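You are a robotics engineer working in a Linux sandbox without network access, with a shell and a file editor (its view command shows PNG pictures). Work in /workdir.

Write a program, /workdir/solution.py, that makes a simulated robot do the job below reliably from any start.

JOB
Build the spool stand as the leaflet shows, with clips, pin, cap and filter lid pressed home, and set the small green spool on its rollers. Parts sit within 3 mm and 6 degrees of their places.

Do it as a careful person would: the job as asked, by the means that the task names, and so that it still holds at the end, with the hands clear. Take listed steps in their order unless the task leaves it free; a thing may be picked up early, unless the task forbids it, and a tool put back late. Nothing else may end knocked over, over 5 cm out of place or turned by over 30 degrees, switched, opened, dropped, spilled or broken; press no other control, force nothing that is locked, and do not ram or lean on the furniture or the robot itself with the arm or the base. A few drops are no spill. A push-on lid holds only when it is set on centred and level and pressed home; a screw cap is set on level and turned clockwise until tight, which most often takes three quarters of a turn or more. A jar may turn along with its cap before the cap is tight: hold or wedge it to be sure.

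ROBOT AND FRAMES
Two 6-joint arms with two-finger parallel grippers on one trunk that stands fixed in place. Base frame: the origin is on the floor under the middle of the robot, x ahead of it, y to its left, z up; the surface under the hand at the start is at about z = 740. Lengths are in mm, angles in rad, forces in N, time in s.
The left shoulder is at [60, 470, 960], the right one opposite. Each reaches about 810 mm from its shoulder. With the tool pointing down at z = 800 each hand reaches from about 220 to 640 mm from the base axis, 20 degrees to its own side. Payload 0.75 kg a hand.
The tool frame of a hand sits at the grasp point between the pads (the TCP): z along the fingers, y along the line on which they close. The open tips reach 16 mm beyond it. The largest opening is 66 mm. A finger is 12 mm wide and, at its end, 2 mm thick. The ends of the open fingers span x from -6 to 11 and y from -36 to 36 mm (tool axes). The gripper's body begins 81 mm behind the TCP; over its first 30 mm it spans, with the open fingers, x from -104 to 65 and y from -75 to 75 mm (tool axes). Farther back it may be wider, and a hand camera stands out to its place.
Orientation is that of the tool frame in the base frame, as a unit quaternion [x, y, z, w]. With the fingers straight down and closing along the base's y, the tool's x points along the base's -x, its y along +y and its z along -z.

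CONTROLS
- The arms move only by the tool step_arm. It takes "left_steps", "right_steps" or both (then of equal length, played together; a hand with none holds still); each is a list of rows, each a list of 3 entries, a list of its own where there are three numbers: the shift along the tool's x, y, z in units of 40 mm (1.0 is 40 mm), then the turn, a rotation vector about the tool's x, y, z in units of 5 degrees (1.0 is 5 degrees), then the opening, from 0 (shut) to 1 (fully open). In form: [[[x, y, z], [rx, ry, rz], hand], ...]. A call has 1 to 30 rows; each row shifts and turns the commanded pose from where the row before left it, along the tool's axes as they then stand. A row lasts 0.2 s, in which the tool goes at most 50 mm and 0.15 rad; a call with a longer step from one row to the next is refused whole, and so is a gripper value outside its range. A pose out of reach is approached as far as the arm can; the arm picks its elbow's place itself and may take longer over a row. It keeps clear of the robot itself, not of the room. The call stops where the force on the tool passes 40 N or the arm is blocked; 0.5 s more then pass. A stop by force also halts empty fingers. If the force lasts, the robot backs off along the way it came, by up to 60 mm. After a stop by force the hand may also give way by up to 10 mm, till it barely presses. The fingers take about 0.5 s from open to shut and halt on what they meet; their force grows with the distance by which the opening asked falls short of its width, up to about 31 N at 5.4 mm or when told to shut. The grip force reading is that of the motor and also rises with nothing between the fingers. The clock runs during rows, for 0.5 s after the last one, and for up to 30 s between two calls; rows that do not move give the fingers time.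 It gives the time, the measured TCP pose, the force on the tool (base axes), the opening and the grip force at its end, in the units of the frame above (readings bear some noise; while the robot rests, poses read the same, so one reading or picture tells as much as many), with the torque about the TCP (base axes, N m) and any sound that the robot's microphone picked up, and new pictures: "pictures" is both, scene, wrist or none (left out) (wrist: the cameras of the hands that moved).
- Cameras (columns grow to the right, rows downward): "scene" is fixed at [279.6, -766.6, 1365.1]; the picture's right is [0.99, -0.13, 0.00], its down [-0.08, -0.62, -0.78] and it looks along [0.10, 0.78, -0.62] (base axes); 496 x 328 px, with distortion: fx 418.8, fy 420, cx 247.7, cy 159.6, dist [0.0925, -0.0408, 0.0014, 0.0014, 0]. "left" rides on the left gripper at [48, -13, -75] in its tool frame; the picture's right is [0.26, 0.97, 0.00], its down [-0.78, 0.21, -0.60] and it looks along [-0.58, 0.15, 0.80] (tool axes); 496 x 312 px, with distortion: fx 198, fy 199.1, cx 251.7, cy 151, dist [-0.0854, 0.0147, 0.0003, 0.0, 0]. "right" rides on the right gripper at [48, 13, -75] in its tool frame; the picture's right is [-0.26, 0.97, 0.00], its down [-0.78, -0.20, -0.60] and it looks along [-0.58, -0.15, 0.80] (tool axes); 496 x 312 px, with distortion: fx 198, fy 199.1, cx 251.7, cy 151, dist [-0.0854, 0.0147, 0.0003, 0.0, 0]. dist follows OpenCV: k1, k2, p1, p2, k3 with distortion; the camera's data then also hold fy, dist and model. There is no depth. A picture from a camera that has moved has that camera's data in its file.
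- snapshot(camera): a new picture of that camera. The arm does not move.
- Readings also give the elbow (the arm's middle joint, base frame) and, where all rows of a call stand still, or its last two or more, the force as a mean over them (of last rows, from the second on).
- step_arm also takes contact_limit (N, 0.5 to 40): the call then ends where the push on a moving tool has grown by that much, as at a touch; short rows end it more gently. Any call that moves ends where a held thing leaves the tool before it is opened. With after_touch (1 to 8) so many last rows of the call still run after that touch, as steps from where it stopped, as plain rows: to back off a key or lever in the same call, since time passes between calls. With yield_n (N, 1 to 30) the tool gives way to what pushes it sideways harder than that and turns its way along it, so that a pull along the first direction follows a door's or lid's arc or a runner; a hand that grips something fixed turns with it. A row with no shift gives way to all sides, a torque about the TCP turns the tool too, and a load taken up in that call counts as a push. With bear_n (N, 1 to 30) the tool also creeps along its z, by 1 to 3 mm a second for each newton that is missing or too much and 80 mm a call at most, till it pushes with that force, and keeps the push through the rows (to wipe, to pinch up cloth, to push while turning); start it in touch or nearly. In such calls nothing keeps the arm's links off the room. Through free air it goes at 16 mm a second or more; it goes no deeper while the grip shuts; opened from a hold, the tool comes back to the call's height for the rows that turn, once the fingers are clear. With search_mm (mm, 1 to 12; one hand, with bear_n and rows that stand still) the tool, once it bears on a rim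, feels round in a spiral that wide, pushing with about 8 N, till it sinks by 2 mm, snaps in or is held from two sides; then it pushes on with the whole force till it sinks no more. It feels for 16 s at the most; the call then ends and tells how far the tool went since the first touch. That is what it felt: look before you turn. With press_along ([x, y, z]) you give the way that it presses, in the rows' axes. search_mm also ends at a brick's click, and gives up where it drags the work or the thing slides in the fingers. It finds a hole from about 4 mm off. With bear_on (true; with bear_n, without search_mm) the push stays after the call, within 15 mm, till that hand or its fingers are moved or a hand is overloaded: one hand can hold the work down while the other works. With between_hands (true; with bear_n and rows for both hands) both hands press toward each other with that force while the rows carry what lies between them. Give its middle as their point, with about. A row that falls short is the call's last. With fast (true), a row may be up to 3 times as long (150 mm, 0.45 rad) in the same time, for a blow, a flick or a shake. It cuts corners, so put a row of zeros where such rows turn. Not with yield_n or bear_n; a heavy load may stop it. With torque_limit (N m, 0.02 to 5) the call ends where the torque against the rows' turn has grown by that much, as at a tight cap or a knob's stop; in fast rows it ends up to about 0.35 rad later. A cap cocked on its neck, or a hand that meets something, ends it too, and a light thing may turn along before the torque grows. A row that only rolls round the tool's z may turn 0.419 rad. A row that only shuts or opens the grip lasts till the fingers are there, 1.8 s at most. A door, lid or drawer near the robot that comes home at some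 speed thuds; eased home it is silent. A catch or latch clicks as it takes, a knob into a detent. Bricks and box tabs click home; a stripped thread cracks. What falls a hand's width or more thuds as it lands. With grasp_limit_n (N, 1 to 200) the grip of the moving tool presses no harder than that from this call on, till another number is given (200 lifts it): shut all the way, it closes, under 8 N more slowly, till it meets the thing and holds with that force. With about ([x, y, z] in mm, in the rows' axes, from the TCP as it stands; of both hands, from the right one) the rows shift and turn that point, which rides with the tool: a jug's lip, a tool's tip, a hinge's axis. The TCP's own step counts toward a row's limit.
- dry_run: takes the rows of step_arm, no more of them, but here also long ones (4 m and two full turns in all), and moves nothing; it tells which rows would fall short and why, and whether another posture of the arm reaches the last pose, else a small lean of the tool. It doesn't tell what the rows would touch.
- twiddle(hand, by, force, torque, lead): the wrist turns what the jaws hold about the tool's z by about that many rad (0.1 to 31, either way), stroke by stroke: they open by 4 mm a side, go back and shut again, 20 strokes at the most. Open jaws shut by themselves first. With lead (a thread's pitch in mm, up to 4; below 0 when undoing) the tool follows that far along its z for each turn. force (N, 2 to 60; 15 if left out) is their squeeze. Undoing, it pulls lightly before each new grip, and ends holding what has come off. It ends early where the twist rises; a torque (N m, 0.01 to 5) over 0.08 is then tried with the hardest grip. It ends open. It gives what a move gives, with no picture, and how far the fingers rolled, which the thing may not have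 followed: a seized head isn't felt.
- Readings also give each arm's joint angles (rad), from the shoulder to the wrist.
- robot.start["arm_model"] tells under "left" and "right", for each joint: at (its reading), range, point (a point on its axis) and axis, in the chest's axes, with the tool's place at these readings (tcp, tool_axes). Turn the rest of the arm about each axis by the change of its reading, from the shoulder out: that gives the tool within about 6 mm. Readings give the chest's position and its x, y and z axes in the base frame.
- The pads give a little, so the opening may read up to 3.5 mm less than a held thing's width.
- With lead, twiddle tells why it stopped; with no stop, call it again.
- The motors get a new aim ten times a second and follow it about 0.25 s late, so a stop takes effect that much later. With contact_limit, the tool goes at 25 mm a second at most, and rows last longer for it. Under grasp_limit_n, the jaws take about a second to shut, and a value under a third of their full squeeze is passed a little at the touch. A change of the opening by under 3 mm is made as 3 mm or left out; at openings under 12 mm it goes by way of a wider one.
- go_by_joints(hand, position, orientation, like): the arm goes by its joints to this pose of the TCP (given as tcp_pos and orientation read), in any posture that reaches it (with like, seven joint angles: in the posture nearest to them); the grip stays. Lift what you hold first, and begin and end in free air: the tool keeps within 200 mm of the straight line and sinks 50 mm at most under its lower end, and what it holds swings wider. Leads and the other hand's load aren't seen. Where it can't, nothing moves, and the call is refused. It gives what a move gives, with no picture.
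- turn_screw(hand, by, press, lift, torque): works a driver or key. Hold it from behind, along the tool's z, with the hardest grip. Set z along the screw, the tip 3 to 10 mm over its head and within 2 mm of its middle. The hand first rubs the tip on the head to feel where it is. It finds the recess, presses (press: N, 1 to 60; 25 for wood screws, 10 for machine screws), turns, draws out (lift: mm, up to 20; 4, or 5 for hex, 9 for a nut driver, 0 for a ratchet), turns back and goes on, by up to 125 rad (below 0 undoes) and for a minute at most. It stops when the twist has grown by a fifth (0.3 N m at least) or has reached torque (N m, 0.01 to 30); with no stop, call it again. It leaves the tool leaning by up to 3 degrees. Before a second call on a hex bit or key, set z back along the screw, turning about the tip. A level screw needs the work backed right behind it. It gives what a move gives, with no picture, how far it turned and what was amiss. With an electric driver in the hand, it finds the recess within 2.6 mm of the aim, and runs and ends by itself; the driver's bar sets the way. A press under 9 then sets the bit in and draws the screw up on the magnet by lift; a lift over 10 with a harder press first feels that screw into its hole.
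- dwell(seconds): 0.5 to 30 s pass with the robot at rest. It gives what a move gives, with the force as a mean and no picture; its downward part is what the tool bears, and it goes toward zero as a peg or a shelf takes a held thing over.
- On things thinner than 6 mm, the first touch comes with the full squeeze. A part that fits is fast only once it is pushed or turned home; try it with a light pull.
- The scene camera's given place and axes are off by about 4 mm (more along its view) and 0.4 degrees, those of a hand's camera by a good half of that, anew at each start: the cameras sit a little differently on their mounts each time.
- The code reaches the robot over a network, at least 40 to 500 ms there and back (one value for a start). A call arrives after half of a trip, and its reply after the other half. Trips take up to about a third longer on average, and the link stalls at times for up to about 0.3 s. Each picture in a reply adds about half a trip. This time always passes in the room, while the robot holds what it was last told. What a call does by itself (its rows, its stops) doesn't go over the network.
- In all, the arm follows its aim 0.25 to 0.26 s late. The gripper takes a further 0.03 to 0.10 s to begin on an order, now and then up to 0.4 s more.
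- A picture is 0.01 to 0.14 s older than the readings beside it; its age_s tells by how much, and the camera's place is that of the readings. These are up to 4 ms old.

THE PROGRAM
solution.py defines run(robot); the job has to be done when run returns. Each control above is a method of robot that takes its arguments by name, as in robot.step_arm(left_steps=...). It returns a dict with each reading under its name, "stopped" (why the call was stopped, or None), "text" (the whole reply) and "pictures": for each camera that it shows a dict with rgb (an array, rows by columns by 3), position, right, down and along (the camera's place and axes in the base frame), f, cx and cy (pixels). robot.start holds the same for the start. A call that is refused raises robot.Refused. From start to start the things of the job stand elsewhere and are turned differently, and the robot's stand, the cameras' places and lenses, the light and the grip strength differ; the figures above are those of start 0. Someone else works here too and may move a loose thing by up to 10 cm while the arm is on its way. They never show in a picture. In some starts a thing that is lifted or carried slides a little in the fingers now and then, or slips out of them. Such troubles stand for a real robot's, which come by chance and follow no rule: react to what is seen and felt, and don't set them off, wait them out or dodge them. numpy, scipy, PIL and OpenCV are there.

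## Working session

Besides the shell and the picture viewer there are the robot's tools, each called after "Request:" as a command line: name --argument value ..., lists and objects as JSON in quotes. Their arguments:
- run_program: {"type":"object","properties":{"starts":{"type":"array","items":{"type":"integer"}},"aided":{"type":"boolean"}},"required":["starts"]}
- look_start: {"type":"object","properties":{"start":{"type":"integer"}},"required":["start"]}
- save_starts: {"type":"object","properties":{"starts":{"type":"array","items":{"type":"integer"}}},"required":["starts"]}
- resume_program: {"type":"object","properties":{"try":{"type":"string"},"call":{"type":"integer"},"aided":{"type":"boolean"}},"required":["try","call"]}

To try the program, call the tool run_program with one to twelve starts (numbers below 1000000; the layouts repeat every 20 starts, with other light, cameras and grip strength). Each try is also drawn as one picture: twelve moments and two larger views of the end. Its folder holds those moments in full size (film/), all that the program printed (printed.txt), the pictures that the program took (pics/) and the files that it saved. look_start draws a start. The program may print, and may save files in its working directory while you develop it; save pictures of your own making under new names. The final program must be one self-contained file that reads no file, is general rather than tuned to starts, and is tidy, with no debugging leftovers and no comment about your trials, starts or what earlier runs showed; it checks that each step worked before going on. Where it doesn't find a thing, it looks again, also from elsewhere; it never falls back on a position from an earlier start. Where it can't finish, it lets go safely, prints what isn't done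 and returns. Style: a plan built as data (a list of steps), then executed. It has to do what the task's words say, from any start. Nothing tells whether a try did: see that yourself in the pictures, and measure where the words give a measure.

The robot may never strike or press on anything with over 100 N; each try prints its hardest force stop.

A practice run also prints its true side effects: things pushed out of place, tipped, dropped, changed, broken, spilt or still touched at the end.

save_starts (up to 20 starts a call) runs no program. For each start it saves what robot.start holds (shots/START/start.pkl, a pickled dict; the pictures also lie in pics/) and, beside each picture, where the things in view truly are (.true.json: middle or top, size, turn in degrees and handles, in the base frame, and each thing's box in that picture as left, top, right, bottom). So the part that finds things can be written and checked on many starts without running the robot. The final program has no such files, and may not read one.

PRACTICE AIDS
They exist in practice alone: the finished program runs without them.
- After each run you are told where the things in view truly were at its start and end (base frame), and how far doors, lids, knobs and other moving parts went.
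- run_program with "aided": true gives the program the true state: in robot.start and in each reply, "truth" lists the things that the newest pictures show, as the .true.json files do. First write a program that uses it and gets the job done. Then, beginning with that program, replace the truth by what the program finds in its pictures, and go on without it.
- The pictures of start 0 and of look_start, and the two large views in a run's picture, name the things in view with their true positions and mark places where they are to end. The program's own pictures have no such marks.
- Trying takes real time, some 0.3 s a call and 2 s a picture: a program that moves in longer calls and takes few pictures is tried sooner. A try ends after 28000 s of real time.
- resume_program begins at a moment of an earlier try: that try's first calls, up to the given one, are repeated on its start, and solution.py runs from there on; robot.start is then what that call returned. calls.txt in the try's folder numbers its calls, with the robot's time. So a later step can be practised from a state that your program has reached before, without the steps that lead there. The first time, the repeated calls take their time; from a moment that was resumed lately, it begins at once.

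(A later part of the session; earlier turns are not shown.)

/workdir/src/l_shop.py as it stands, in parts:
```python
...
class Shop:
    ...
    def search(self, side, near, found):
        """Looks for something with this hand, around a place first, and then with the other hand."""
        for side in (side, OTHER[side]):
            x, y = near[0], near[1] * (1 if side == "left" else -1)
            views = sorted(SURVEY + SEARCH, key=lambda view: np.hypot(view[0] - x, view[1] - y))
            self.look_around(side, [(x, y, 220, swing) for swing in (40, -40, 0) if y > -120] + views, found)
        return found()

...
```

```bash
cd /workdir && cat > tmp/cl.py <<'E'
import sys, glob, re
for d in sorted(glob.glob('runs/%s_*' % sys.argv[1])):
    print('--', d)
    out = ''
    for l in open(d + '/printed.txt'):
        w = l.split()
        if len(w) < 2: continue
        if 'attempt' in l: out += '\n  ' + l.strip()
        elif w[1] == '==' and 'clip' in l: out += '\n%s clip%s' % (w[0], '*' * ('*' in l))
        elif not out: continue
        elif w[1] == 'aside': out += ' P' + w[-1]
        elif w[1] == 'aim': out += ' |'
        elif w[1] in ('try', 'press', 'slack', 'ease'): out += ' ' + w[1][0] + '%.0f' % float(re.search(r'\[(.*?) \|', l).group(1).split()[2]) + '!' * ('snap' in l)
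        elif w[1] == 'TRUE':
            m = re.search(r'cheek (\S+) (\S+) roller (\S+) (\S+)', l)
            if w[2] == 'eased' or m and m.group(1) != '0': out += ' <%s %s>' % (w[2][0].upper(), '/'.join(m.groups()) if m else '?')
        elif w[1] == 'tipped': out += ' %s%s' % (w[2][0], w[3]) + ('(of %s)' % w[5][:-1]) * (w[2] == 'cheek')
        elif w[1] == 'SNAPPED': out += ' SNAPLIFT'
    print('\n'.join(l[:int(sys.argv[2])] for l in out.split('\n')[1:]))
E
python3 tmp/cl.py 080 420
```

```text
-- runs/080_start580
108 clip* P-5.6 | t9 t3 e6 <E 0/1/0/90> c-1.6(of 2.9) r-0.9 P-0.0 | t5 e12 <E 0/0/0/90> c-0.6(of 7.1) r-0.9 | t8 t4 p0 p-1! SNAPLIFT <E 5/3/2/86> c2.2(of 4.7) r0.9
143 clip* P5.8 | t7 t4 e13 <E 8/2/5/97> c7.9(of 8.3) e14 <E 0/0/0/90> c0.8(of 9.7) r0.3 P-0.0 | t7 t4 e13 <E 0/0/0/90> c0.8(of 9.4) r0.0 | t7 t4 p4 p4 p4 p3 s0
187 clip P4.3 | t10 t1 e8 <E 5/3/3/94> c6.4(of 6.3) e9 <E 0/0/0/90> c6.5(of 7.6) e9 <E 0/0/0/90> c0.5(of 7.8) r0.4 P-0.0 | t6 t1 e10 <E 0/0/0/90> c7.9(of 9.2) e10 <E 0/0/0/90> c7.3(of 8.5) e11 <E 0/0/0/90> c8.9(of 9.8) e10 <E 0/0/0/90> c0.8(of 9.0) r1.8 | t6 t1 p1 p-0! SNAPLIFT <E 6/1/4/96> c7.4(of 6.9) r3.3
248 clip P3.8 | t6 t3 e12 <E 0/1/0/90> c0.4(of 8.6) r-1.3 P-0.0 | t8 t5 e13 <E 0/0/0/90> c0.2(of 8.7) r0.6 | t5 p1 p0! SNAPLIFT <E 7/0/3/85> c1.7(of 6.6) r2.7
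-- runs/080_start581
104 clip P4.8 | t10 t4 e12 <E 0/0/0/90> c6.5(of 7.7) e15 <E 0/0/0/90> c-0.3(of 10.0) r-0.2 P0.0 | t6 t4 e16 <E 0/0/0/90> c-0.5(of 11.6) r-0.2 | t7 t4 p3 p2!
144 clip P5.1 | t13 e20 P0.0 | t9 t6 t5 e15 <E 0/0/0/90> c7.8(of 9.5) e14 <E 0/0/0/90> c-0.3(of 8.5) r0.6 | t8 t3 p2 p2! SNAPLIFT <E 3/2/1/92> c0.7(of 3.0) r2.1
183 clip P6.0 | t10 t6 t2 e6 <E 4/1/2/93> c1.6(of 3.6) r1.7 <B 14/0/7/101> P0.0 | t17 e26 <B 14/5/7/100> | t17 e26 <B 14/7/7/100> | t5 p-7 s-8 e3 <E -18/64/-3/84> c-0.0(of 10.2) r0.0 <B -18/64/-3/84> | t6 t3 p1 p-10 s-9 e2 <E -18/64/-3/83> c-0.0(of 10.4) r0.0 <B -18/64/-3/83> | t6 t2 p-10 s-10 e0 <E -18/64/-3/84> c-0.6(of 10.2) r0.0 <B -18/64/-3/84> | t7 t1 p-8 s-8 e-0 <E -18/64/-3/84> c-0.0(of 7.9) r0.0 <B -18/64/-3
  clip over an axle, attempt 1: the part does not go home
265 clip P3.7 | t7 t-0 e6 <E -18/64/-3/84> c0.6(of 6.4) r1.5 <B -18/64/-3/84> P-0.0 | t6 t3 e12 <E -18/64/-3/84> c-1.0(of 8.4) r-3.9 <B -18/64/-3/84> | t6 t2 p-6 s-6 e2 <E -18/64/-3/84> c0.0(of 8.1) r0.0 <B -18/64/-3/84> | t8 t3 p-6 p-20 s-20 e-12 <E -18/65/-3/84> c0.0(of 8.2) r0.0 <B -18/65/-3/84> | t8 t4 p-6 p-18 s-18 e-8 <E -18/65/-3/82> c0.4(of 9.7) r0.0 <B -18/65/-3/82> | t7 t3 p-4 p-20 s-22 e-12 <E -19/67/-3/84
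  clip over an axle, attempt 2: the part does not go home
-- runs/080_start583
105 clip* P-3.6 | t11 t2 e10 <E 0/1/0/90> c-1.4(of 7.3) r-0.9 P-0.0 | t7 t2 e11 <E 0/2/0/90> c-1.5(of 8.7) r-1.0 | t5 p1 p0!
135 clip* P3.5 | t8 t3 e8 <E 5/2/2/94> c0.9(of 4.4) r2.2 P0.0 | t6 t2 e8 <E 0/2/0/90> c0.4(of 6.4) r0.1 | t9 t6 t2 p0 p-0!
168 clip P4.6 | t6 t4 e12 <E 0/0/0/90> c0.6(of 7.3) r0.9 P0.0 | t6 e14 <E 0/0/0/90> c6.8(of 8.2) e14 <E 0/0/0/90> c7.2(of 8.7) e12 <E 0/0/0/90> c6.6(of 7.0) e13 <E 0/0/0/90> c6.5(of 7.4) | t8 t3 p1 p0!
215 clip P5.8 | t6 t3 e12 <E 0/0/0/90> c0.6(of 8.3) r0.7 P0.0 | t7 t2 e11 <E 0/0/0/90> c0.6(of 9.2) r-1.4 | t7 t3 p2 p0!
-- runs/080_start585
103 clip P4.7 | t8 t4 e11 <E 0/0/0/90> c6.4(of 6.5) e10 <E 0/0/0/90> c0.5(of 6.4) r-0.7 P0.0 | t14 e22 | t14 e22 | t13 e22 | t6 t4 p3 p2!
153 clip P-3.8 | t11 t11 e24 P-0.0 | t18 e33 | t2 p2 p0!
186 clip P3.1 | t12 e24 P-0.0 | t6 t2 e10 <E 0/0/0/90> c1.0(of 7.5) r-1.0 | t7 t3 p2 p1!
218 clip P-3.5 | t8 t3 e13 <E 0/0/0/90> c0.3(of 9.4) r-1.6 P-0.0 | t7 t2 e10 <E 0/2/0/90> c0.3(of 8.5) r-1.6 | t7 t2 p1 p0!
-- runs/080_start586
  roller in its notches, attempt 1: the part stands proud of its place | t24 t16 t4 t-0 | t25 t16 t8 t-0
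132 clip* P3.4 | t8 t4 e14 <E 0/0/0/90> c0.7(of 10.4) r-0.2 P-0.0 | t11 t3 e11 <E 0/0/0/90> c-0.3(of 8.6) r-0.5 | t11 e22 | t11 t2 p2 p1 p0! SNAPLIFT <E 7/0/4/85> c2.3(of 6.7) r3.9
176 clip* P-5.5 | t7 t5 e14 <E 0/0/0/90> c0.3(of 8.7) r0.1 P-0.0 | t8 t5 e12 <E 0/0/0/90> c0.5(of 7.6) r-0.2 | t7 t4 p4 p4 p4 p3 s4 p1 p0!
217 clip P-3.7 | t6 t3 e10 <E 0/0/0/90> c6.7(of 7.8) e11 <E 0/0/0/90> c7.2(of 8.2) e12 <E 0/0/0/90> c8.6(of 9.8) e11 <E 0/0/0/90> c0.4(of 8.2) r0.6 P-0.0 | t8 t1 e10 <E 0/1/0/90> c0.9(of 8.5) r0.8 | t6 t3 p1 p-0! SNAPLIFT <E 7/1/4/96> c8.1(of 7.7) r2.8
265 clip P-3.6 | t7 t4 e13 <E 0/1/0/90> c7.6(of 8.6) e13 <E 0/1/0/90> c0.4(of 8.4) r0.3 P0.0 | t6 t2 e11 <E 0/0/0/90> c6.4(of 8.7) e11 <E 0/1/0/90> c0.4(of 8.6) r0.8 | t5 p2 p1!
-- runs/080_start588
117 clip* P4.0 | t8 t4 e16 <E 0/0/0/90> c0.6(of 11.7) r-0.8 P-0.0 | t10 t6 e12 <E 0/0/0/90> c-0.4(of 6.7) r-1.0 | t7 t3 p0 p-0 p-1!
148 clip* P-4.8 | t6 t6 t5 e7 <E 0/0/0/90> c0.4(of 1.8) r-0.3 P0.0 | t5 e11 <E 0/0/0/90> c0.3(of 6.6) r-0.3 | t10 t9 s10 t5 p4 p4 p3 p3 e12 <E 0/0/0/90> c0.7(of 9.0) r-0.4 | t5 p4 p4 p4 p3 s5 p4 p0! SNAPLIFT <E 1/3/1/91> c0.6(of 1.4) r0.6
207 clip P3.7 | t5 e14 <E 0/0/0/90> c0.7(of 9.4) r0.7 P-0.0 | t9 t4 e12 <E 0/0/0/90> c6.6(of 7.7) e13 <E 0/0/0/90> c0.3(of 8.9) r1.1 | t4 p2 p0! SNAPLIFT <E 9/1/5/98> c10.4(of 9.6) r5.7
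246 clip P-5.9 | t5 e7 <E 2/2/1/88> c1.5(of 2.3) r2.6 P-0.0 | t7 t1 e9 <E 0/0/0/90> c5.2(of 7.7) e9 <E 0/0/0/90> c0.5(of 7.6) r-1.9 | t8 t4 p1 p-0!
-- runs/080_start590
110 clip P-5.0 | t10 t7 t5 e10 <E 7/2/3/86> c1.1(of 5.1) r2.9 P0.0 | t8 t4 e10 <E 0/0/0/90> c-0.1(of 5.4) r-0.1 | t7 t6 t5 p4 p2!
148 clip P-5.9 | t6 t6 t6 e10 <E 0/0/0/90> c0.8(of 4.8) r-0.7 P0.0 | t9 t5 e11 <E 0/0/0/90> c4.8(of 5.9) e12 <E 0/0/0/90> c0.3(of 6.9) r-0.7 | t9 t4 p1 p1!
187 clip P3.9 | t6 t3 e10 <E 0/2/0/90> c1.1(of 7.1) r2.6 P-0.0 | t8 t4 e12 <E 0/1/0/90> c0.9(of 8.1) r1.7 | t7 t2 p2 p1! SNAPLIFT <E 4/2/3/94> c5.6(of 5.1) r3.7
221 clip P3.4 | t10 t4 e13 <E 0/0/0/90> c0.4(of 8.7) r0.6 P0.0 | t8 t3 e13 <E 0/1/0/90> c7.3(of 9.9) e13 <E 0/0/0/90> c0.6(of 10.4) r1.0 | t12 e22 | t11 t10 e19 | t7 t6 t6 s6 t6 t6 e13 <E 7/1/4/84> c0.0(of 7.3) r3.3 <B 35/6/18/62> | t18 e24 <B 37/18/-3/96> | t2 p-10 s-10 e-4 <E -19/67/-3/96> c0.0(of 6.1) r3.4 e-4 <E -19/67/-3/96> c0.0(of 5.8) r0.0 <B -19/67/-3/96> | t6 t0 p-10 s-10 e-0 <E -19/67/-3/96> c0.0(of 9.3) r
  clip over an axle, attempt 1: the part does not go home
347 clip P5.3 | t8 t3 e10 <E -19/67/-3/96> c0.0(of 7.0) r0.0 <B -19/67/-3/96> P-0.0 | t7 t2 e9 <E -19/67/-3/96> c-0.0(of 7.1) r0.0 <B -19/67/-3/96> | t7 t2 p-9 s-10 e-1 <E -19/67/-3/96> c-0.0(of 8.6) r0.0 <B -19/67/-3/96> | t8 t2 p-8 s-8 e0 <E -19/67/-3/96> c0.0(of 8.1) r0.0 <B -19/67/-3/96> | t8 t2 p-2 p-15 s-14 e-6 <E -19/67/-3/96> c0.0(of 7.9) r1.0 <B -19/67/-3/96> | t6 t2 p-7 s-7 e1 <E -19/67/-3/96> c-0.0(of 7.7)
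  clip over an axle, attempt 2: the part does not go home
-- runs/080_start591
104 clip* P-3.4 | t7 t2 e9 <E 0/1/0/90> c-0.4(of 6.4) r-0.4 P0.0 | t6 t1 e9 <E 0/2/0/90> c-1.2(of 7.7) r-0.4 | t5 p1 p-1! SNAPLIFT <E 3/2/2/87> c1.2(of 4.2) r1.2
137 clip* P3.4 | t4 e17 <E 0/0/0/90> c0.2(of 13.0) r-0.1 P0.0 | t6 t2 e12 <E 0/1/0/90> c0.6(of 10.3) r-0.2 | t6 t2 p1 p0 p-0!
165 clip
  clip over an axle, attempt 1: the part is not as it was
167 clip P4.9 | t7 t3 e11 <E 0/0/0/90> c0.6(of 7.2) r2.6 P-0.0 | t5 e14 <E 0/0/0/90> c7.2(of 8.6) e12 <E 0/0/0/90> c0.5(of 7.0) r0.6 | t7 t4 p2 p0!
202 clip P-4.9 | t5 e13 <E 0/0/0/90> c0.4(of 8.3) r1.5 P0.0 | t7 t2 e10 <E 0/0/0/90> c0.6(of 7.9) r1.3 | t4 p2 p0! SNAPLIFT <E 7/1/4/84> c1.6(of 7.4) r2.2
```

```bash
cd /workdir && cat build.sh && wc -l src/* && diff -r old/src_075 src
```

```text
#!/bin/bash
# build.sh [experiment.py | final]
cd /workdir
if [ "$1" = final ]; then cat src/[a-z]*.py | grep -v '# dev$' > solution.py
else cat src/[a-y]*.py dev/harness.py src/z_main.py $1 > solution.py; fi
python3 -c "import ast;ast.parse(open('solution.py').read())" && wc -l solution.py
    86 src/a_head.py
    33 src/b_colour.py
   162 src/c_solid.py
    55 src/d_shapes.py
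   224 src/e_view.py
    60 src/f_arm.py
   120 src/g_belief.py
   192 src/h_hand.py
   250 src/i_sight.py
    73 src/j_ground.py
   133 src/k_plan.py
   328 src/l_shop.py
   476 src/m_fit.py
    57 src/z_main.py
  2249 total
diff -r old/src_075/h_hand.py src/h_hand.py
50,52c50,52
<         self.view = None
<         self.snapped |= "snap" in reply.get("text", "").partition("heard:")[2].partition("\n")[0]
<         self.lost |= "left the tool" in reply.get("text", "")
---
>         self.view, self.text = None, reply.get("text", "")
>         self.snapped |= "snap" in self.text.partition("heard:")[2].partition("\n")[0]
>         self.lost |= "left the tool" in self.text
156c156
<         """Bears lightly down and spirals till the load sinks in; the force then tells how far off the command is."""
---
>         """Bears lightly down and spirals; tells whether the load sank in. The force shows how far off the command is."""
157a158
>         sank = "it sank" in self.text
160a162
>         return sank
diff -r old/src_075/m_fit.py src/m_fit.py
19c19
<         self.unseen = 0
---
>         self.unseen, self.sure = 0, True
240c240
<                 if not step.press or self.press() or step.tamp:
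---
>                 if not step.press or self.press() or step.tamp and self.sure:
262,267c262,287
<         """Stops pushing and lifts a little; tells whether the part snapped in just then, and if so lowers it again."""
<         self.hand.go(raised(self.hand.pose, 6), speed=30, free=False)
<         log('ease', fmt(gap(self.place(), self.body.pose)), self.hand.force, notes(self.hand))  # dev
<         if self.hand.snapped:
<             self.hand.go(self.goal(-1), speed=30, free=False)
<         return self.hand.snapped
---
>         """Lifts the part a little, anew while it drags others up; tells whether it snapped in just then after all."""
>         hand, low = self.hand, self.hand.pose
>         under = [body for body in self.shop.seats if self.step.rides_on and self.height() < self.step.mouth - 2
>                  and np.linalg.norm((body.value - self.seat)[:2, 3]) < 1.2 * NOTCH_X]
>         for _ in range(4):
>             hand.go(raised(low, 9), speed=30, look=bool(under), free=False)
>             log('ease', fmt(gap(self.place(), self.body.pose)), self.hand.force, notes(self.hand))  # dev
>             if hand.snapped or not any(self.tipped(body, hand.position[2] - low[2, 3]) for body in under):
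>                 break
>             hand.go(low, speed=30, free=False)
>             hand.slacken()
>         if hand.snapped:
>             hand.go(self.goal(-1), speed=30, free=False)
>         return hand.snapped
> 
>     def tipped(self, body, lift):
>         """Whether the newest picture shows a seated part's end, under the held one, raised by about this much."""
>         saved, seat, spot = self.belief.save(), body.value, self.seat[:3, 3]
>         out = (spot - seat[:3, 3]) * (1, 1, 0)
>         guesses = seat, nudge(seat, np.r_[Z, np.cross(out, Z) / (out @ out)] * lift / 2)
>         self.sight.track(self.hand, self.shop.base, NUDGED)
>         self.sight.best_fit(self.hand, body, [(guess, {body: spread(1, 1.5)}) for guess in guesses])
>         rise = (carry(body.value @ inverse(seat), spot) - spot)[2]
>         log('tipped', body.kind, '%.1f of %.1f, %.2f' % (rise, lift, self.sight.worth))  # dev
>         self.belief.restore(saved)
>         return rise > max(lift / 2, 3)
313,315c333,334
<         if self.height() > gate:
<             self.hand.feel_round(self.step.seek)
<             log('search', '%.1f' % gate, fmt(gap(self.place(), self.body.pose)), self.hand.force, notes(self.hand))  # dev
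---
>         self.sure = self.height() < gate or self.hand.feel_round(self.step.seek)
>         log('search', self.sure, '%.1f' % gate, fmt(gap(self.place(), self.body.pose)), self.hand.force, notes(self.hand))  # dev
```

```bash
cd /workdir && cat src/m_fit.py
```

```text
# ---------------------------------------------------------------- fitting one part

PLAY = spread((0.4, 0.3, 0.3), (1.5, 0.3, 0.3))
IN_SOCKET, ON_ROLLERS = spread((0.4, 0.4, 2), (2.5, 2.5, 1.5)), spread((0.5, 3, 1), (0.3, 0.3, 3))
# Offsets of successive tries: along the camera's view, in which a held part's place is least sure, and across it.
ASIDE = [(0, 0), (0, 0), (1.5, 0), (-1.5, 0), (0, 0), (0, 1.3), (0, -1.3), (3, 0), (-3, 0),
         (1.8, 1.3), (-1.8, -1.3), (1.8, -1.3), (-1.8, 1.3), (0, 0)]
BERTHS = [(x, y) for x in (65, 90) for y in both(24)]


class Fitting:
    """One attempt at one step: a part is chosen, fetched, put in its place, and checked."""

    def __init__(self, shop, step, attempt):
        self.shop, self.sight, self.belief = shop, shop.sight, shop.belief
        self.step, self.part, self.attempt = step, step.part, attempt
        self.hand = self.body = self.grip = self.hold = self.seat = self.origin = None
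        self.bed, self.aside, self.slant, self.spare = shop.base, (0, 0), -step.slant, JOINT_SPARE
        self.unseen, self.sure = 0, True

    def run(self, candidates):
        self.choose(candidates)
        self.approach()
        try:
            self.pick()
            self.bring()
            self.insert()
        except (Trouble, self.hand.robot.Refused):
            self.put_back()
            raise
        self.let_go(self.shop.base)
        self.look_after()
        if self.step.tamp and not self.hand.snapped:
            self.tamp()
        self.check()

    def hindrance(self, hand, T, opening, body):
        """A price for working in this pose, rising as the hand nears things or the ends of its reach."""
        if not all(within_reach(hand.side, pose_, self.spare) for pose_ in (T, raised(T, 30), drawn_back(T, 30))):
            return np.inf
        if carry(T, GRIPPER_BODY)[:, 2].min() < TRAY_Z + 14 or drawn_back(T, HAND_LENGTH)[0, 3] < TRUNK_X - 40:
            return np.inf
        q, room = joints_for(hand.side, T), self.shop.clearance(hand, T, opening, body)
        return max(0, 12 - room) ** 2 / 2 + 25 * max(0, 0.9 - q[2]) + 1.5 * abs(q[5]) + overhang(T) / 5

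    def seat_price(self, hand, T, grip, body):
        return self.hindrance(hand, T, grip.width + 8, body) + 0.4 * (np.pi - tilt(T)) / DEG

    def grips(self, body):
        return self.part.grips if body.upright else self.part.steep_grips

    def seats(self, body):
        return self.part.seats(self.step.place)

    def ways(self, hand, body):
        """Each way for a hand to take a body to its place, with its price first."""
        seats = self.seats(body)
        for grip in self.grips(body):
            prices = {}
            for held, price in grip.holds():
                price += self.hindrance(hand, body.pose @ held, grip.opening, body)
                for seat in seats if np.isfinite(price) else []:
                    T = self.shop.base.pose @ seat @ held
                    key = tuple(np.round(T.ravel(), 2))
                    if key not in prices:
                        prices[key] = self.seat_price(hand, T, grip, body)
                    if np.isfinite(prices[key]):
                        yield price + prices[key], hand, body, grip, held, seat

    def choose(self, candidates):
        candidates = [body for body in candidates if body.carrier is self.shop.base] or candidates
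        for body in candidates:
            body.value = min((body.value @ spin(Y, roll * DEG) for roll in self.part.rolls), key=tilt)
        for self.spare in np.outer((1, 0.6, 0.3), JOINT_SPARE):
            ways = [way for hand in self.shop.hands.values() for body in candidates for way in self.ways(hand, body)]
            if ways:
                break
        else:
            raise Trouble("no hand reaches both the part and its place")
        self.spare = 0.6 * self.spare
        _, self.hand, self.body, self.grip, self.hold, self.seat = min(ways, key=lambda way: way[0])
        price = min(way[0] for way in ways)  # dev
        log('==', self.step.name, self.hand.side, 'price %.0f lean %.0f/%.0f' % (price, np.arccos(-(self.body.pose @ self.hold)[2, 2]) / DEG, np.arccos(-(self.seat @ self.hold)[2, 2]) / DEG) + '*' * (self.grip is not self.part.grips[0]))  # dev
        self.shop.use(self.hand.side)

    def spot(self, sees):
        """Whether the part is seen in the newest picture, or else from other sides, from where the hand comes back."""
        hand, here = self.hand, self.hand.pose
        if sees():
            return True
        seen = any(self.shop.look_at(hand, self.body.position[:2], 160, swing) and sees() for swing in (30, -30))
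        log('spot', seen); shot(self.shop, hand, self.body.kind + '_spot', True)  # dev
        self.shop.travel(hand, here, here[2, 3])
        return seen

    def sees_loose(self):
        hand, body = self.hand, self.body
        seen = self.sight.track(hand, body, STRAYED)
        return (not seen or body.kind == "clip") and self.sight.relocate(hand, body) or seen

    def sees_seated(self):
        self.sight.track(self.hand, self.shop.base, NUDGED)
        return self.sight.track_seated(self.hand, self.body, inverse(self.shop.base.pose) @ self.place(),
                                       ON_ROLLERS if self.step.within else IN_SOCKET)

    def approach(self):
        """Goes over the part and makes sure from close by that it is there as believed."""
        hand, body, expected = self.hand, self.body, self.body.pose
        hand.grip, T = self.grip.opening, drawn_back(expected @ self.hold, 50)
        self.shop.travel(hand, lifted(hand.side, T, T[2, 3]), T[2, 3], look=True)
        seen = self.spot(self.sees_loose if body.carrier is None else self.sees_seated)
        off = gap(expected, body.pose)
        log('hover', seen, '%.2f' % self.sight.worth, fmt(off)); shot(self.shop, hand, body.kind + '_hover', True)  # dev
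        if not seen:
            self.lose()
        round_ = body.kind not in SYMMETRY and body.upright
        if not seen or np.linalg.norm(off[:2]) > 7 or (abs(off[5]) > 8 * DEG and not round_):
            raise Trouble("the part is not as it was")
        if round_:
            self.hold = spin(Z, -off[5]) @ self.hold
            self.seat = self.seat @ spin(Z, off[5])

    def lose(self):
        self.shop.forget(self.body)
        self.sight.fallen.add(self.part.kind)

    def pick(self):
        hand, body = self.hand, self.body
        self.origin = body.kind, body.pose
        hand.go(drawn_back(body.pose @ self.hold, 25), body.pose @ self.hold, speed=80, look=True)
        if not self.sight.track(hand, body, STRAYED) and self.sight.missing(hand, body):
            raise Trouble("the part is no longer there")
        log('around', self.sight.worth > 0, '%.2f' % self.sight.worth, fmt(gap(hand.pose, body.pose @ self.hold))); shot(self.shop, hand, body.kind + '_around', True)  # dev
        hand.settle(body.pose @ self.hold, 1.3)
        if np.linalg.norm(gap(hand.pose, body.pose @ self.hold)[:3]) > 6:
            raise Trouble("the fingers do not get round the part")
        hand.set_grip(0, look=True)
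        self.belief.doubt(body, spread((1.0, 1.0, 0.2), (0.7, 0.7, 1.5)))
        self.sight.track(hand, body, NUDGED)
        log('shut', hand.opening, hand.reply[hand.side + '_finger_force'], self.sight.worth > 0, '%.2f' % self.sight.worth, fmt(gap(hand.pose, body.pose @ self.hold))); shot(self.shop, hand, body.kind + '_shut', True)  # dev
        self.expect_held()
        if body.kind != "holder":
            self.sight.vacated.append((body.position, body.shape.radius + 15))
        self.origin, body.kind = (body.kind, body.pose), self.part.kind
        self.belief.hand_over(body, hand)
        self.belief.doubt(body, spread(0.3, 1.0))
        hand.go(raised(hand.pose, 30), speed=80, free=False)
        self.expect_held()

    def expect_held(self):
        if not self.grip.fills(self.hand):
            raise Trouble("the part is not in the fingers")

    def place(self):
        """The part's place in the room, as the part that it rides on stands now."""
        place, guide = self.bed.pose @ self.seat, self.guide()
        if guide is None:
            return place
        return pose((guide.pose @ inverse(self.shop.seats[guide]) @ self.seat)[:3, 3], place[:3, :3])

    def guide(self):
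        guides = [body for body in self.shop.seats if body.kind == self.step.rides_on]
        return min(guides, key=lambda body: np.linalg.norm((body.value - self.seat)[:3, 3]), default=None)

    def goal(self, height, along=0.0, slant=0.0):
        """The tool's pose with the part this high above its place; a slant lowers the end that lies along."""
        T = self.place() @ shift(along) @ spin(Y, slant * DEG) @ inverse(self.body.value)
        return shift(*carry(spin(Z, heading(T)), (*self.aside, height))) @ T

    def entry(self, height):
        """The goal on the way in, on which a slanted part keeps its low corner clear of the seat's end."""
        return self.goal(height, -0.8 * self.slant, self.slant)

    def height(self):
        return self.body.position[2] - self.place()[2, 3]

    def sight_seat(self):
        """Tracks the base and the guide in the newest picture."""
        self.expect_held()
        self.belief.doubt(self.shop.base, spread((0.2, 0.2, 0), (0, 0, 0.1)))
        self.sight.track(self.hand, self.shop.base, NUDGED)
        worths = [self.sight.worth]  # dev
        if self.guide() is not None:
            self.belief.doubt(self.guide(), PLAY / 2)
            self.sight.track(self.hand, self.guide())
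            worths += [self.sight.worth]  # dev
        log('seat', ' '.join('%.2f' % w for w in worths), fmt(gap(self.place(), self.body.pose))); shot(self.shop, self.hand, self.body.kind + '_seat', True)  # dev

    def sight_load(self):
        """Tracks the held part in the newest picture; a part that stays out of sight needs a new grip."""
        self.belief.doubt(self.body, spread((0.1, 0.03, 0.05), (0.1, 0.3, 0.1)))
        self.unseen = 0 if self.sight.track_load(self.hand, self.body) else self.unseen + 1
        log('load %.2f' % self.sight.worth, fmt(gap(inverse(self.hold), self.body.value))); shot(self.shop, self.hand, self.body.kind + '_load', True)  # dev
        if self.unseen > 4 or self.shop.clearance(self.hand, self.goal(self.step.end), self.grip.width, self.body) < 0:
            raise Trouble("the part has shifted in the fingers")

    def above(self):
        return lifted(self.hand.side, self.goal(0), self.goal(self.step.mouth + 32)[2, 3])

    def carry_over(self):
        """Takes the part over its seat, turned another way if it is held so that the planned one has become hard."""
        def price(seat):
            T = self.shop.base.pose @ seat @ inverse(self.body.value)
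            return self.seat_price(self.hand, T, self.grip, self.body)

        seat = min([self.seat] + self.part.seats(self.step.place), key=lambda way: price(way) - 30 * (way is self.seat))
        if price(seat) > 250:
            raise Trouble("the place cannot be reached with the part held like this")
        if seat is not self.seat: log('reseat %.0f -> %.0f' % (price(self.seat), price(seat)))  # dev
        self.seat = seat
        self.shop.use(self.hand.side)
        self.shop.travel(self.hand, self.above(), self.above()[2, 3], look=True)
        self.expect_held()

    def bring(self):
        """Carries the part over its seat, and follows the base if that has been moved meanwhile."""
        self.carry_over()
        self.shop.see_base(self.hand)
        if self.shop.working != self.hand.side or self.astray():
            self.carry_over()

    def astray(self):
        off = gap(self.hand.pose, self.above())
        return np.linalg.norm(off[:2]) > 15 or np.linalg.norm(off[3:]) > 8 * DEG

    def aim(self):
        """From over the seat: looks at the seat and the part, and moves on until the part hangs right."""
        for _ in range(3):
            self.sight_seat()
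            self.sight_load()
            if not self.astray():
                return
            self.carry_over()

    def insert(self):
        """Puts the part home, aiming anew whenever it catches; one that keeps wedging in its slot is left to drop."""
        step, presses = self.step, 0
        for retries, self.aside in enumerate(ASIDE):
            if self.enter() and self.lower():
                if not step.press or self.press() or step.tamp and self.sure:
                    return
                presses += 1
            if step.rides_on and self.unjam() or step.press and self.ease():
                return
            if step.slant and retries and self.height() < step.mouth - 8:
                return
            self.back_off()
            if presses == 4:
                break
        raise Trouble("the part does not go home")

    def unjam(self):
        """Lets a canted part right itself in its seat, lest it lift its guide; tells whether it then goes home."""
        if self.height() > self.step.mouth - 2:
            return False
        self.hand.slacken()
        self.body.value = inverse(self.hand.pose) @ pose(self.body.position, self.place()[:3, :3])
        log('slack', self.hand.opening, fmt(gap(self.place(), self.body.pose)), self.hand.force, notes(self.hand))  # dev
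        return self.lower() and self.press()

    def ease(self):
        """Lifts the part a little, anew while it drags others up; tells whether it snapped in just then after all."""
        hand, low = self.hand, self.hand.pose
        under = [body for body in self.shop.seats if self.step.rides_on and self.height() < self.step.mouth - 2
                 and np.linalg.norm((body.value - self.seat)[:2, 3]) < 1.2 * NOTCH_X]
        for _ in range(4):
            hand.go(raised(low, 9), speed=30, look=bool(under), free=False)
            log('ease', fmt(gap(self.place(), self.body.pose)), self.hand.force, notes(self.hand))  # dev
            if hand.snapped or not any(self.tipped(body, hand.position[2] - low[2, 3]) for body in under):
                break
            hand.go(low, speed=30, free=False)
            hand.slacken()
        if hand.snapped:
            hand.go(self.goal(-1), speed=30, free=False)
        return hand.snapped

    def tipped(self, body, lift):
        """Whether the newest picture shows a seated part's end, under the held one, raised by about this much."""
        saved, seat, spot = self.belief.save(), body.value, self.seat[:3, 3]
        out = (spot - seat[:3, 3]) * (1, 1, 0)
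        guesses = seat, nudge(seat, np.r_[Z, np.cross(out, Z) / (out @ out)] * lift / 2)
        self.sight.track(self.hand, self.shop.base, NUDGED)
        self.sight.best_fit(self.hand, body, [(guess, {body: spread(1, 1.5)}) for guess in guesses])
        rise = (carry(body.value @ inverse(seat), spot) - spot)[2]
        log('tipped', body.kind, '%.1f of %.1f, %.2f' % (rise, lift, self.sight.worth))  # dev
        self.belief.restore(saved)
        return rise > max(lift / 2, 3)

    def back_off(self):
        hand = self.hand
        hand.go(self.entry(self.step.mouth + 7), self.above(), speed=80, look=not hand.adrift, free=not hand.adrift)
        if hand.adrift:
            hand.resync()
            hand.go(self.above(), look=True)

    def sink(self, goal, height, gate):
        """Sends the part down to a height, pushing if it stops just short of the gate; tells whether it passed that."""
        for push, short in ((0, np.inf), (5, 2.5)):
            if 0 < self.height() - gate < short and not self.hand.snapped:
                self.hand.go(goal(self.height() - 2.5 if push else height), speed=30, push=push, free=False)
                log('try', '%.1f' % gate, fmt(gap(self.place(), self.body.pose)), self.hand.force, notes(self.hand))  # dev
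                self.expect_held()
        return self.hand.snapped or self.height() < gate

    def enter(self):
        """Lowers the part past its seat's mouth; a slanted one slides to the end to get its other corner in."""
        def at_end(height):
            return self.goal(height, 0.5 * self.slant, self.slant)

        def elbow_bend(slant):
            return min(joints_for(hand.side, self.goal(step.mouth, slant=slant))[2], 0.7)

        hand, step = self.hand, self.step
        self.aim()
        self.slant = max((-self.slant, self.slant), key=elbow_bend)
        hand.go(self.entry(step.mouth + 7), speed=60, look=True)
        self.sight_seat()
        gate = max(step.mouth - 3.5, step.tight + 2)
        hand.settle(self.entry(step.mouth + 5), (0.8, 0.8, 3))
        log('aim', fmt(gap(self.entry(0), hand.pose)))  # dev
        if step.seek:
            return self.seek(gate)
        entered = self.sink(self.entry, step.mouth - 5.5, gate)
        if entered and self.slant:
            hand.go(at_end(step.mouth - 6), speed=15, free=False)
            return self.sink(at_end, step.mouth - 12, step.mouth - 9)
        return entered

    def seek(self, gate):
        """Sets the part on the mouth of its seat and, unless it drops in at once, feels round for the way in."""
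        self.hand.go(self.goal(self.step.mouth - 4), speed=30, free=False)
        log('try', '%.1f' % gate, fmt(gap(self.place(), self.body.pose)), self.hand.force, notes(self.hand))  # dev
        self.sure = self.height() < gate or self.hand.feel_round(self.step.seek)
        log('search', self.sure, '%.1f' % gate, fmt(gap(self.place(), self.body.pose)), self.hand.force, notes(self.hand))  # dev
        self.expect_held()
        return self.hand.snapped or self.height() < gate

    def centre(self, height):
        """Over a seat with play, which will not guide the part, brings it to rest right over its place."""
        if self.step.within and height > self.step.end:
            self.hand.settle(self.goal(height), (self.step.within / 2, self.step.within / 2, 3))

    def lower(self):
        """Takes the part down in stages to where it rests, gets tight or is let go; tells whether it got there."""
        stages = 1 + int(max(self.height() - self.step.end, 0) / 10)
        for height in np.linspace(self.height(), self.step.end, stages + 1)[1:]:
            self.centre(height)
            if not self.sink(self.goal, height - 1.5, height + 2.5):
                return False
        return True

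    def bear_down(self, goal, height, force):
        """Pushes harder and harder, till a snap is heard or the fingers slide past; tells whether it snapped."""
        for push in np.arange(8, force + 1, 6):
            if not self.hand.snapped and height() > -6:
                self.hand.go(goal(height() - 2), speed=30, push=push, free=False)
                log('press', push, fmt(gap(goal(0), self.hand.pose)), self.hand.force, notes(self.hand))  # dev
        return self.hand.snapped

    def press(self):
        self.bear_down(self.goal, self.height, self.step.press)
        self.expect_held()
        return self.hand.snapped

    def tamp(self):
        """Presses a part that stands loose in its seat home with the shut finger tips, as upright as they can."""
        def goal(height, lean):
            tips = hold(spot + height * Z, heading(hand.pose) + np.pi, lean)
            return tips @ shift(np.clip(-35 * lean, -3, 3))

        hand, top = self.hand, self.body.shape.high[2] * Z
        spot = np.r_[carry(self.body.pose, top)[:2], carry(self.place(), top)[2]]
        leans = [lean * DEG for lean in range(0, 46, 3) if within_reach(hand.side, goal(0, lean * DEG))]
        if not leans or self.body.pose[2, 2] < np.cos(7 * DEG):
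            raise Trouble("the part does not stand upright in its seat")
        over = partial(goal, lean=leans[0])
        hand.go(over(35), speed=80, free=not hand.adrift)
        hand.set_grip(0)
        hand.resync()
        hand.settle(over(self.step.tight + 7), 1.2)
        hand.go(over(self.step.tight - 2), speed=30, free=False)
        log('tamp', fmt(gap(over(0), hand.pose)))  # dev
        self.bear_down(over, lambda: gap(over(0), hand.pose)[2], self.step.tamp)
        hand.go(over(15), speed=60, free=False)
        hand.grip = self.grip.opening
        hand.go(over(35), speed=60, look=True)
        self.look_after()

    def let_go(self, carrier):
        hand = self.hand
        if self.body.carrier is hand:
            self.belief.hand_over(self.body, carrier)
        hand.go(hand.pose, free=False)
        hand.set_grip(max(self.grip.width + min(self.grip.room, 12), hand.grip))
        hand.go(drawn_back(hand.pose, 45), speed=80, look=True, free=False)

    def put_back(self):
        """Takes a part that is still in the fingers back to where it came from, and into its rest there."""
        hand, body, (kind, place) = self.hand, self.body, self.origin
        if body.carrier is hand and self.grip.fills(hand):
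            self.step = Step("part back in its rest", self.part, (0, 0, 0), max(self.step.mouth, 13), within=2)
            self.bed, self.seat, self.aside = Body(None, place), np.eye(4), (0, 0)
            self.shop.use(hand.side)
            self.shop.travel(hand, self.above(), 900.0)
            with suppress(Trouble):
                for self.aside in ASIDE:
                    self.centre(self.step.mouth + 4)
                    if self.lower():
                        break
        lost, body.kind = not self.grip.fills(hand), kind
        self.let_go(None)
        if lost:
            self.lose()

    def look_after(self):
        """Tracks the part that has been left in its seat, from its side if a slant would not show end-on."""
        hand, body = self.hand, self.body
        self.shop.use(hand.side)
        body.value = inverse(self.shop.base.pose) @ raised(self.place(), 0 if hand.snapped else self.step.tight)
        if body.kind in ASKEW:
            across = wrap(heading(body.pose) + np.pi / 2 - bearing(hand.side, body.position), np.pi) / DEG
            hand.grip = FULL_OPENING
            self.shop.look_at(hand, body.position[:2], 170, np.clip(across, -50, 50))
        self.unseen = int(not (self.sees_seated() if hand.snapped else self.spot(self.sees_seated)))
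        log('left', not self.unseen, '%.2f' % self.sight.worth, fmt(gap(self.seat, body.value)), 'snapped' * hand.snapped); shot(self.shop, hand, body.kind + '_left', True)  # dev

    def check(self):
        """Makes sure that the part sits in its place; from then on it counts as part of the stand."""
        hand, body, step = self.hand, self.body, self.step
        if step.press and not hand.snapped:
            raise Trouble("the part has not snapped home")
        if not hand.snapped and self.unseen:
            self.lose()
            raise Trouble("the part is not to be seen in its place")
        if not hand.snapped and self.height() > 3:
            raise Trouble("the part stands proud of its place")
        ends = (body.value - self.seat)[1, 3] + np.array(both(0.75 * NOTCH_X)) * body.value[0, 1]
        if step.within and np.abs(ends).max() > step.within + 0.12 * self.attempt:
            raise Trouble("the part sits off its middle")
        self.shop.seats[body] = body.value = self.seat
        self.belief.reset(body, PLAY)


class LayingOut(Fitting):
    """A toppled part is laid on the base, turned so that a steeply leaning hand has room to take it from there."""

    def run(self, candidates):
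        self.choose(candidates)
        self.approach()
        try:
            self.pick()
            self.origin = self.body.kind, self.shop.base.pose @ self.seat
        finally:
            self.put_back()
        self.shop.laid_out = self.body
        self.belief.doubt(self.body, spread((3, 3, 0.5), (1, 1, 3)))
        self.shop.review(self.hand, self.body.position[:2])

    def grips(self, body):
        return self.part.flat_grips

    def seats(self, body):
        def price(seat):
            lying = Body(body.kind, self.shop.base.pose @ seat)
            ways = (way for taker in self.shop.hands.values() for way in onward.ways(taker, lying))
            return min((way[0] for way in ways), default=np.inf)

        onward = Fitting(self.shop, self.step, self.attempt)
        nearest = max(TOPPLED[body.kind], key=lambda attitude: attitude[2, :3] @ body.pose[2, :3])
        level = nearest @ shift(*-body.shape.middle)
        height = -carry(level, body.shape.corners)[:, 2].min()
        seats = [flat(*berth, height, yaw * DEG) @ level for berth in BERTHS for yaw in range(0, 360, 45)]
        prices = [price(seat) for seat in seats]
        return [seat for seat, cost in zip(seats, prices) if cost < min(prices) + 25]
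```

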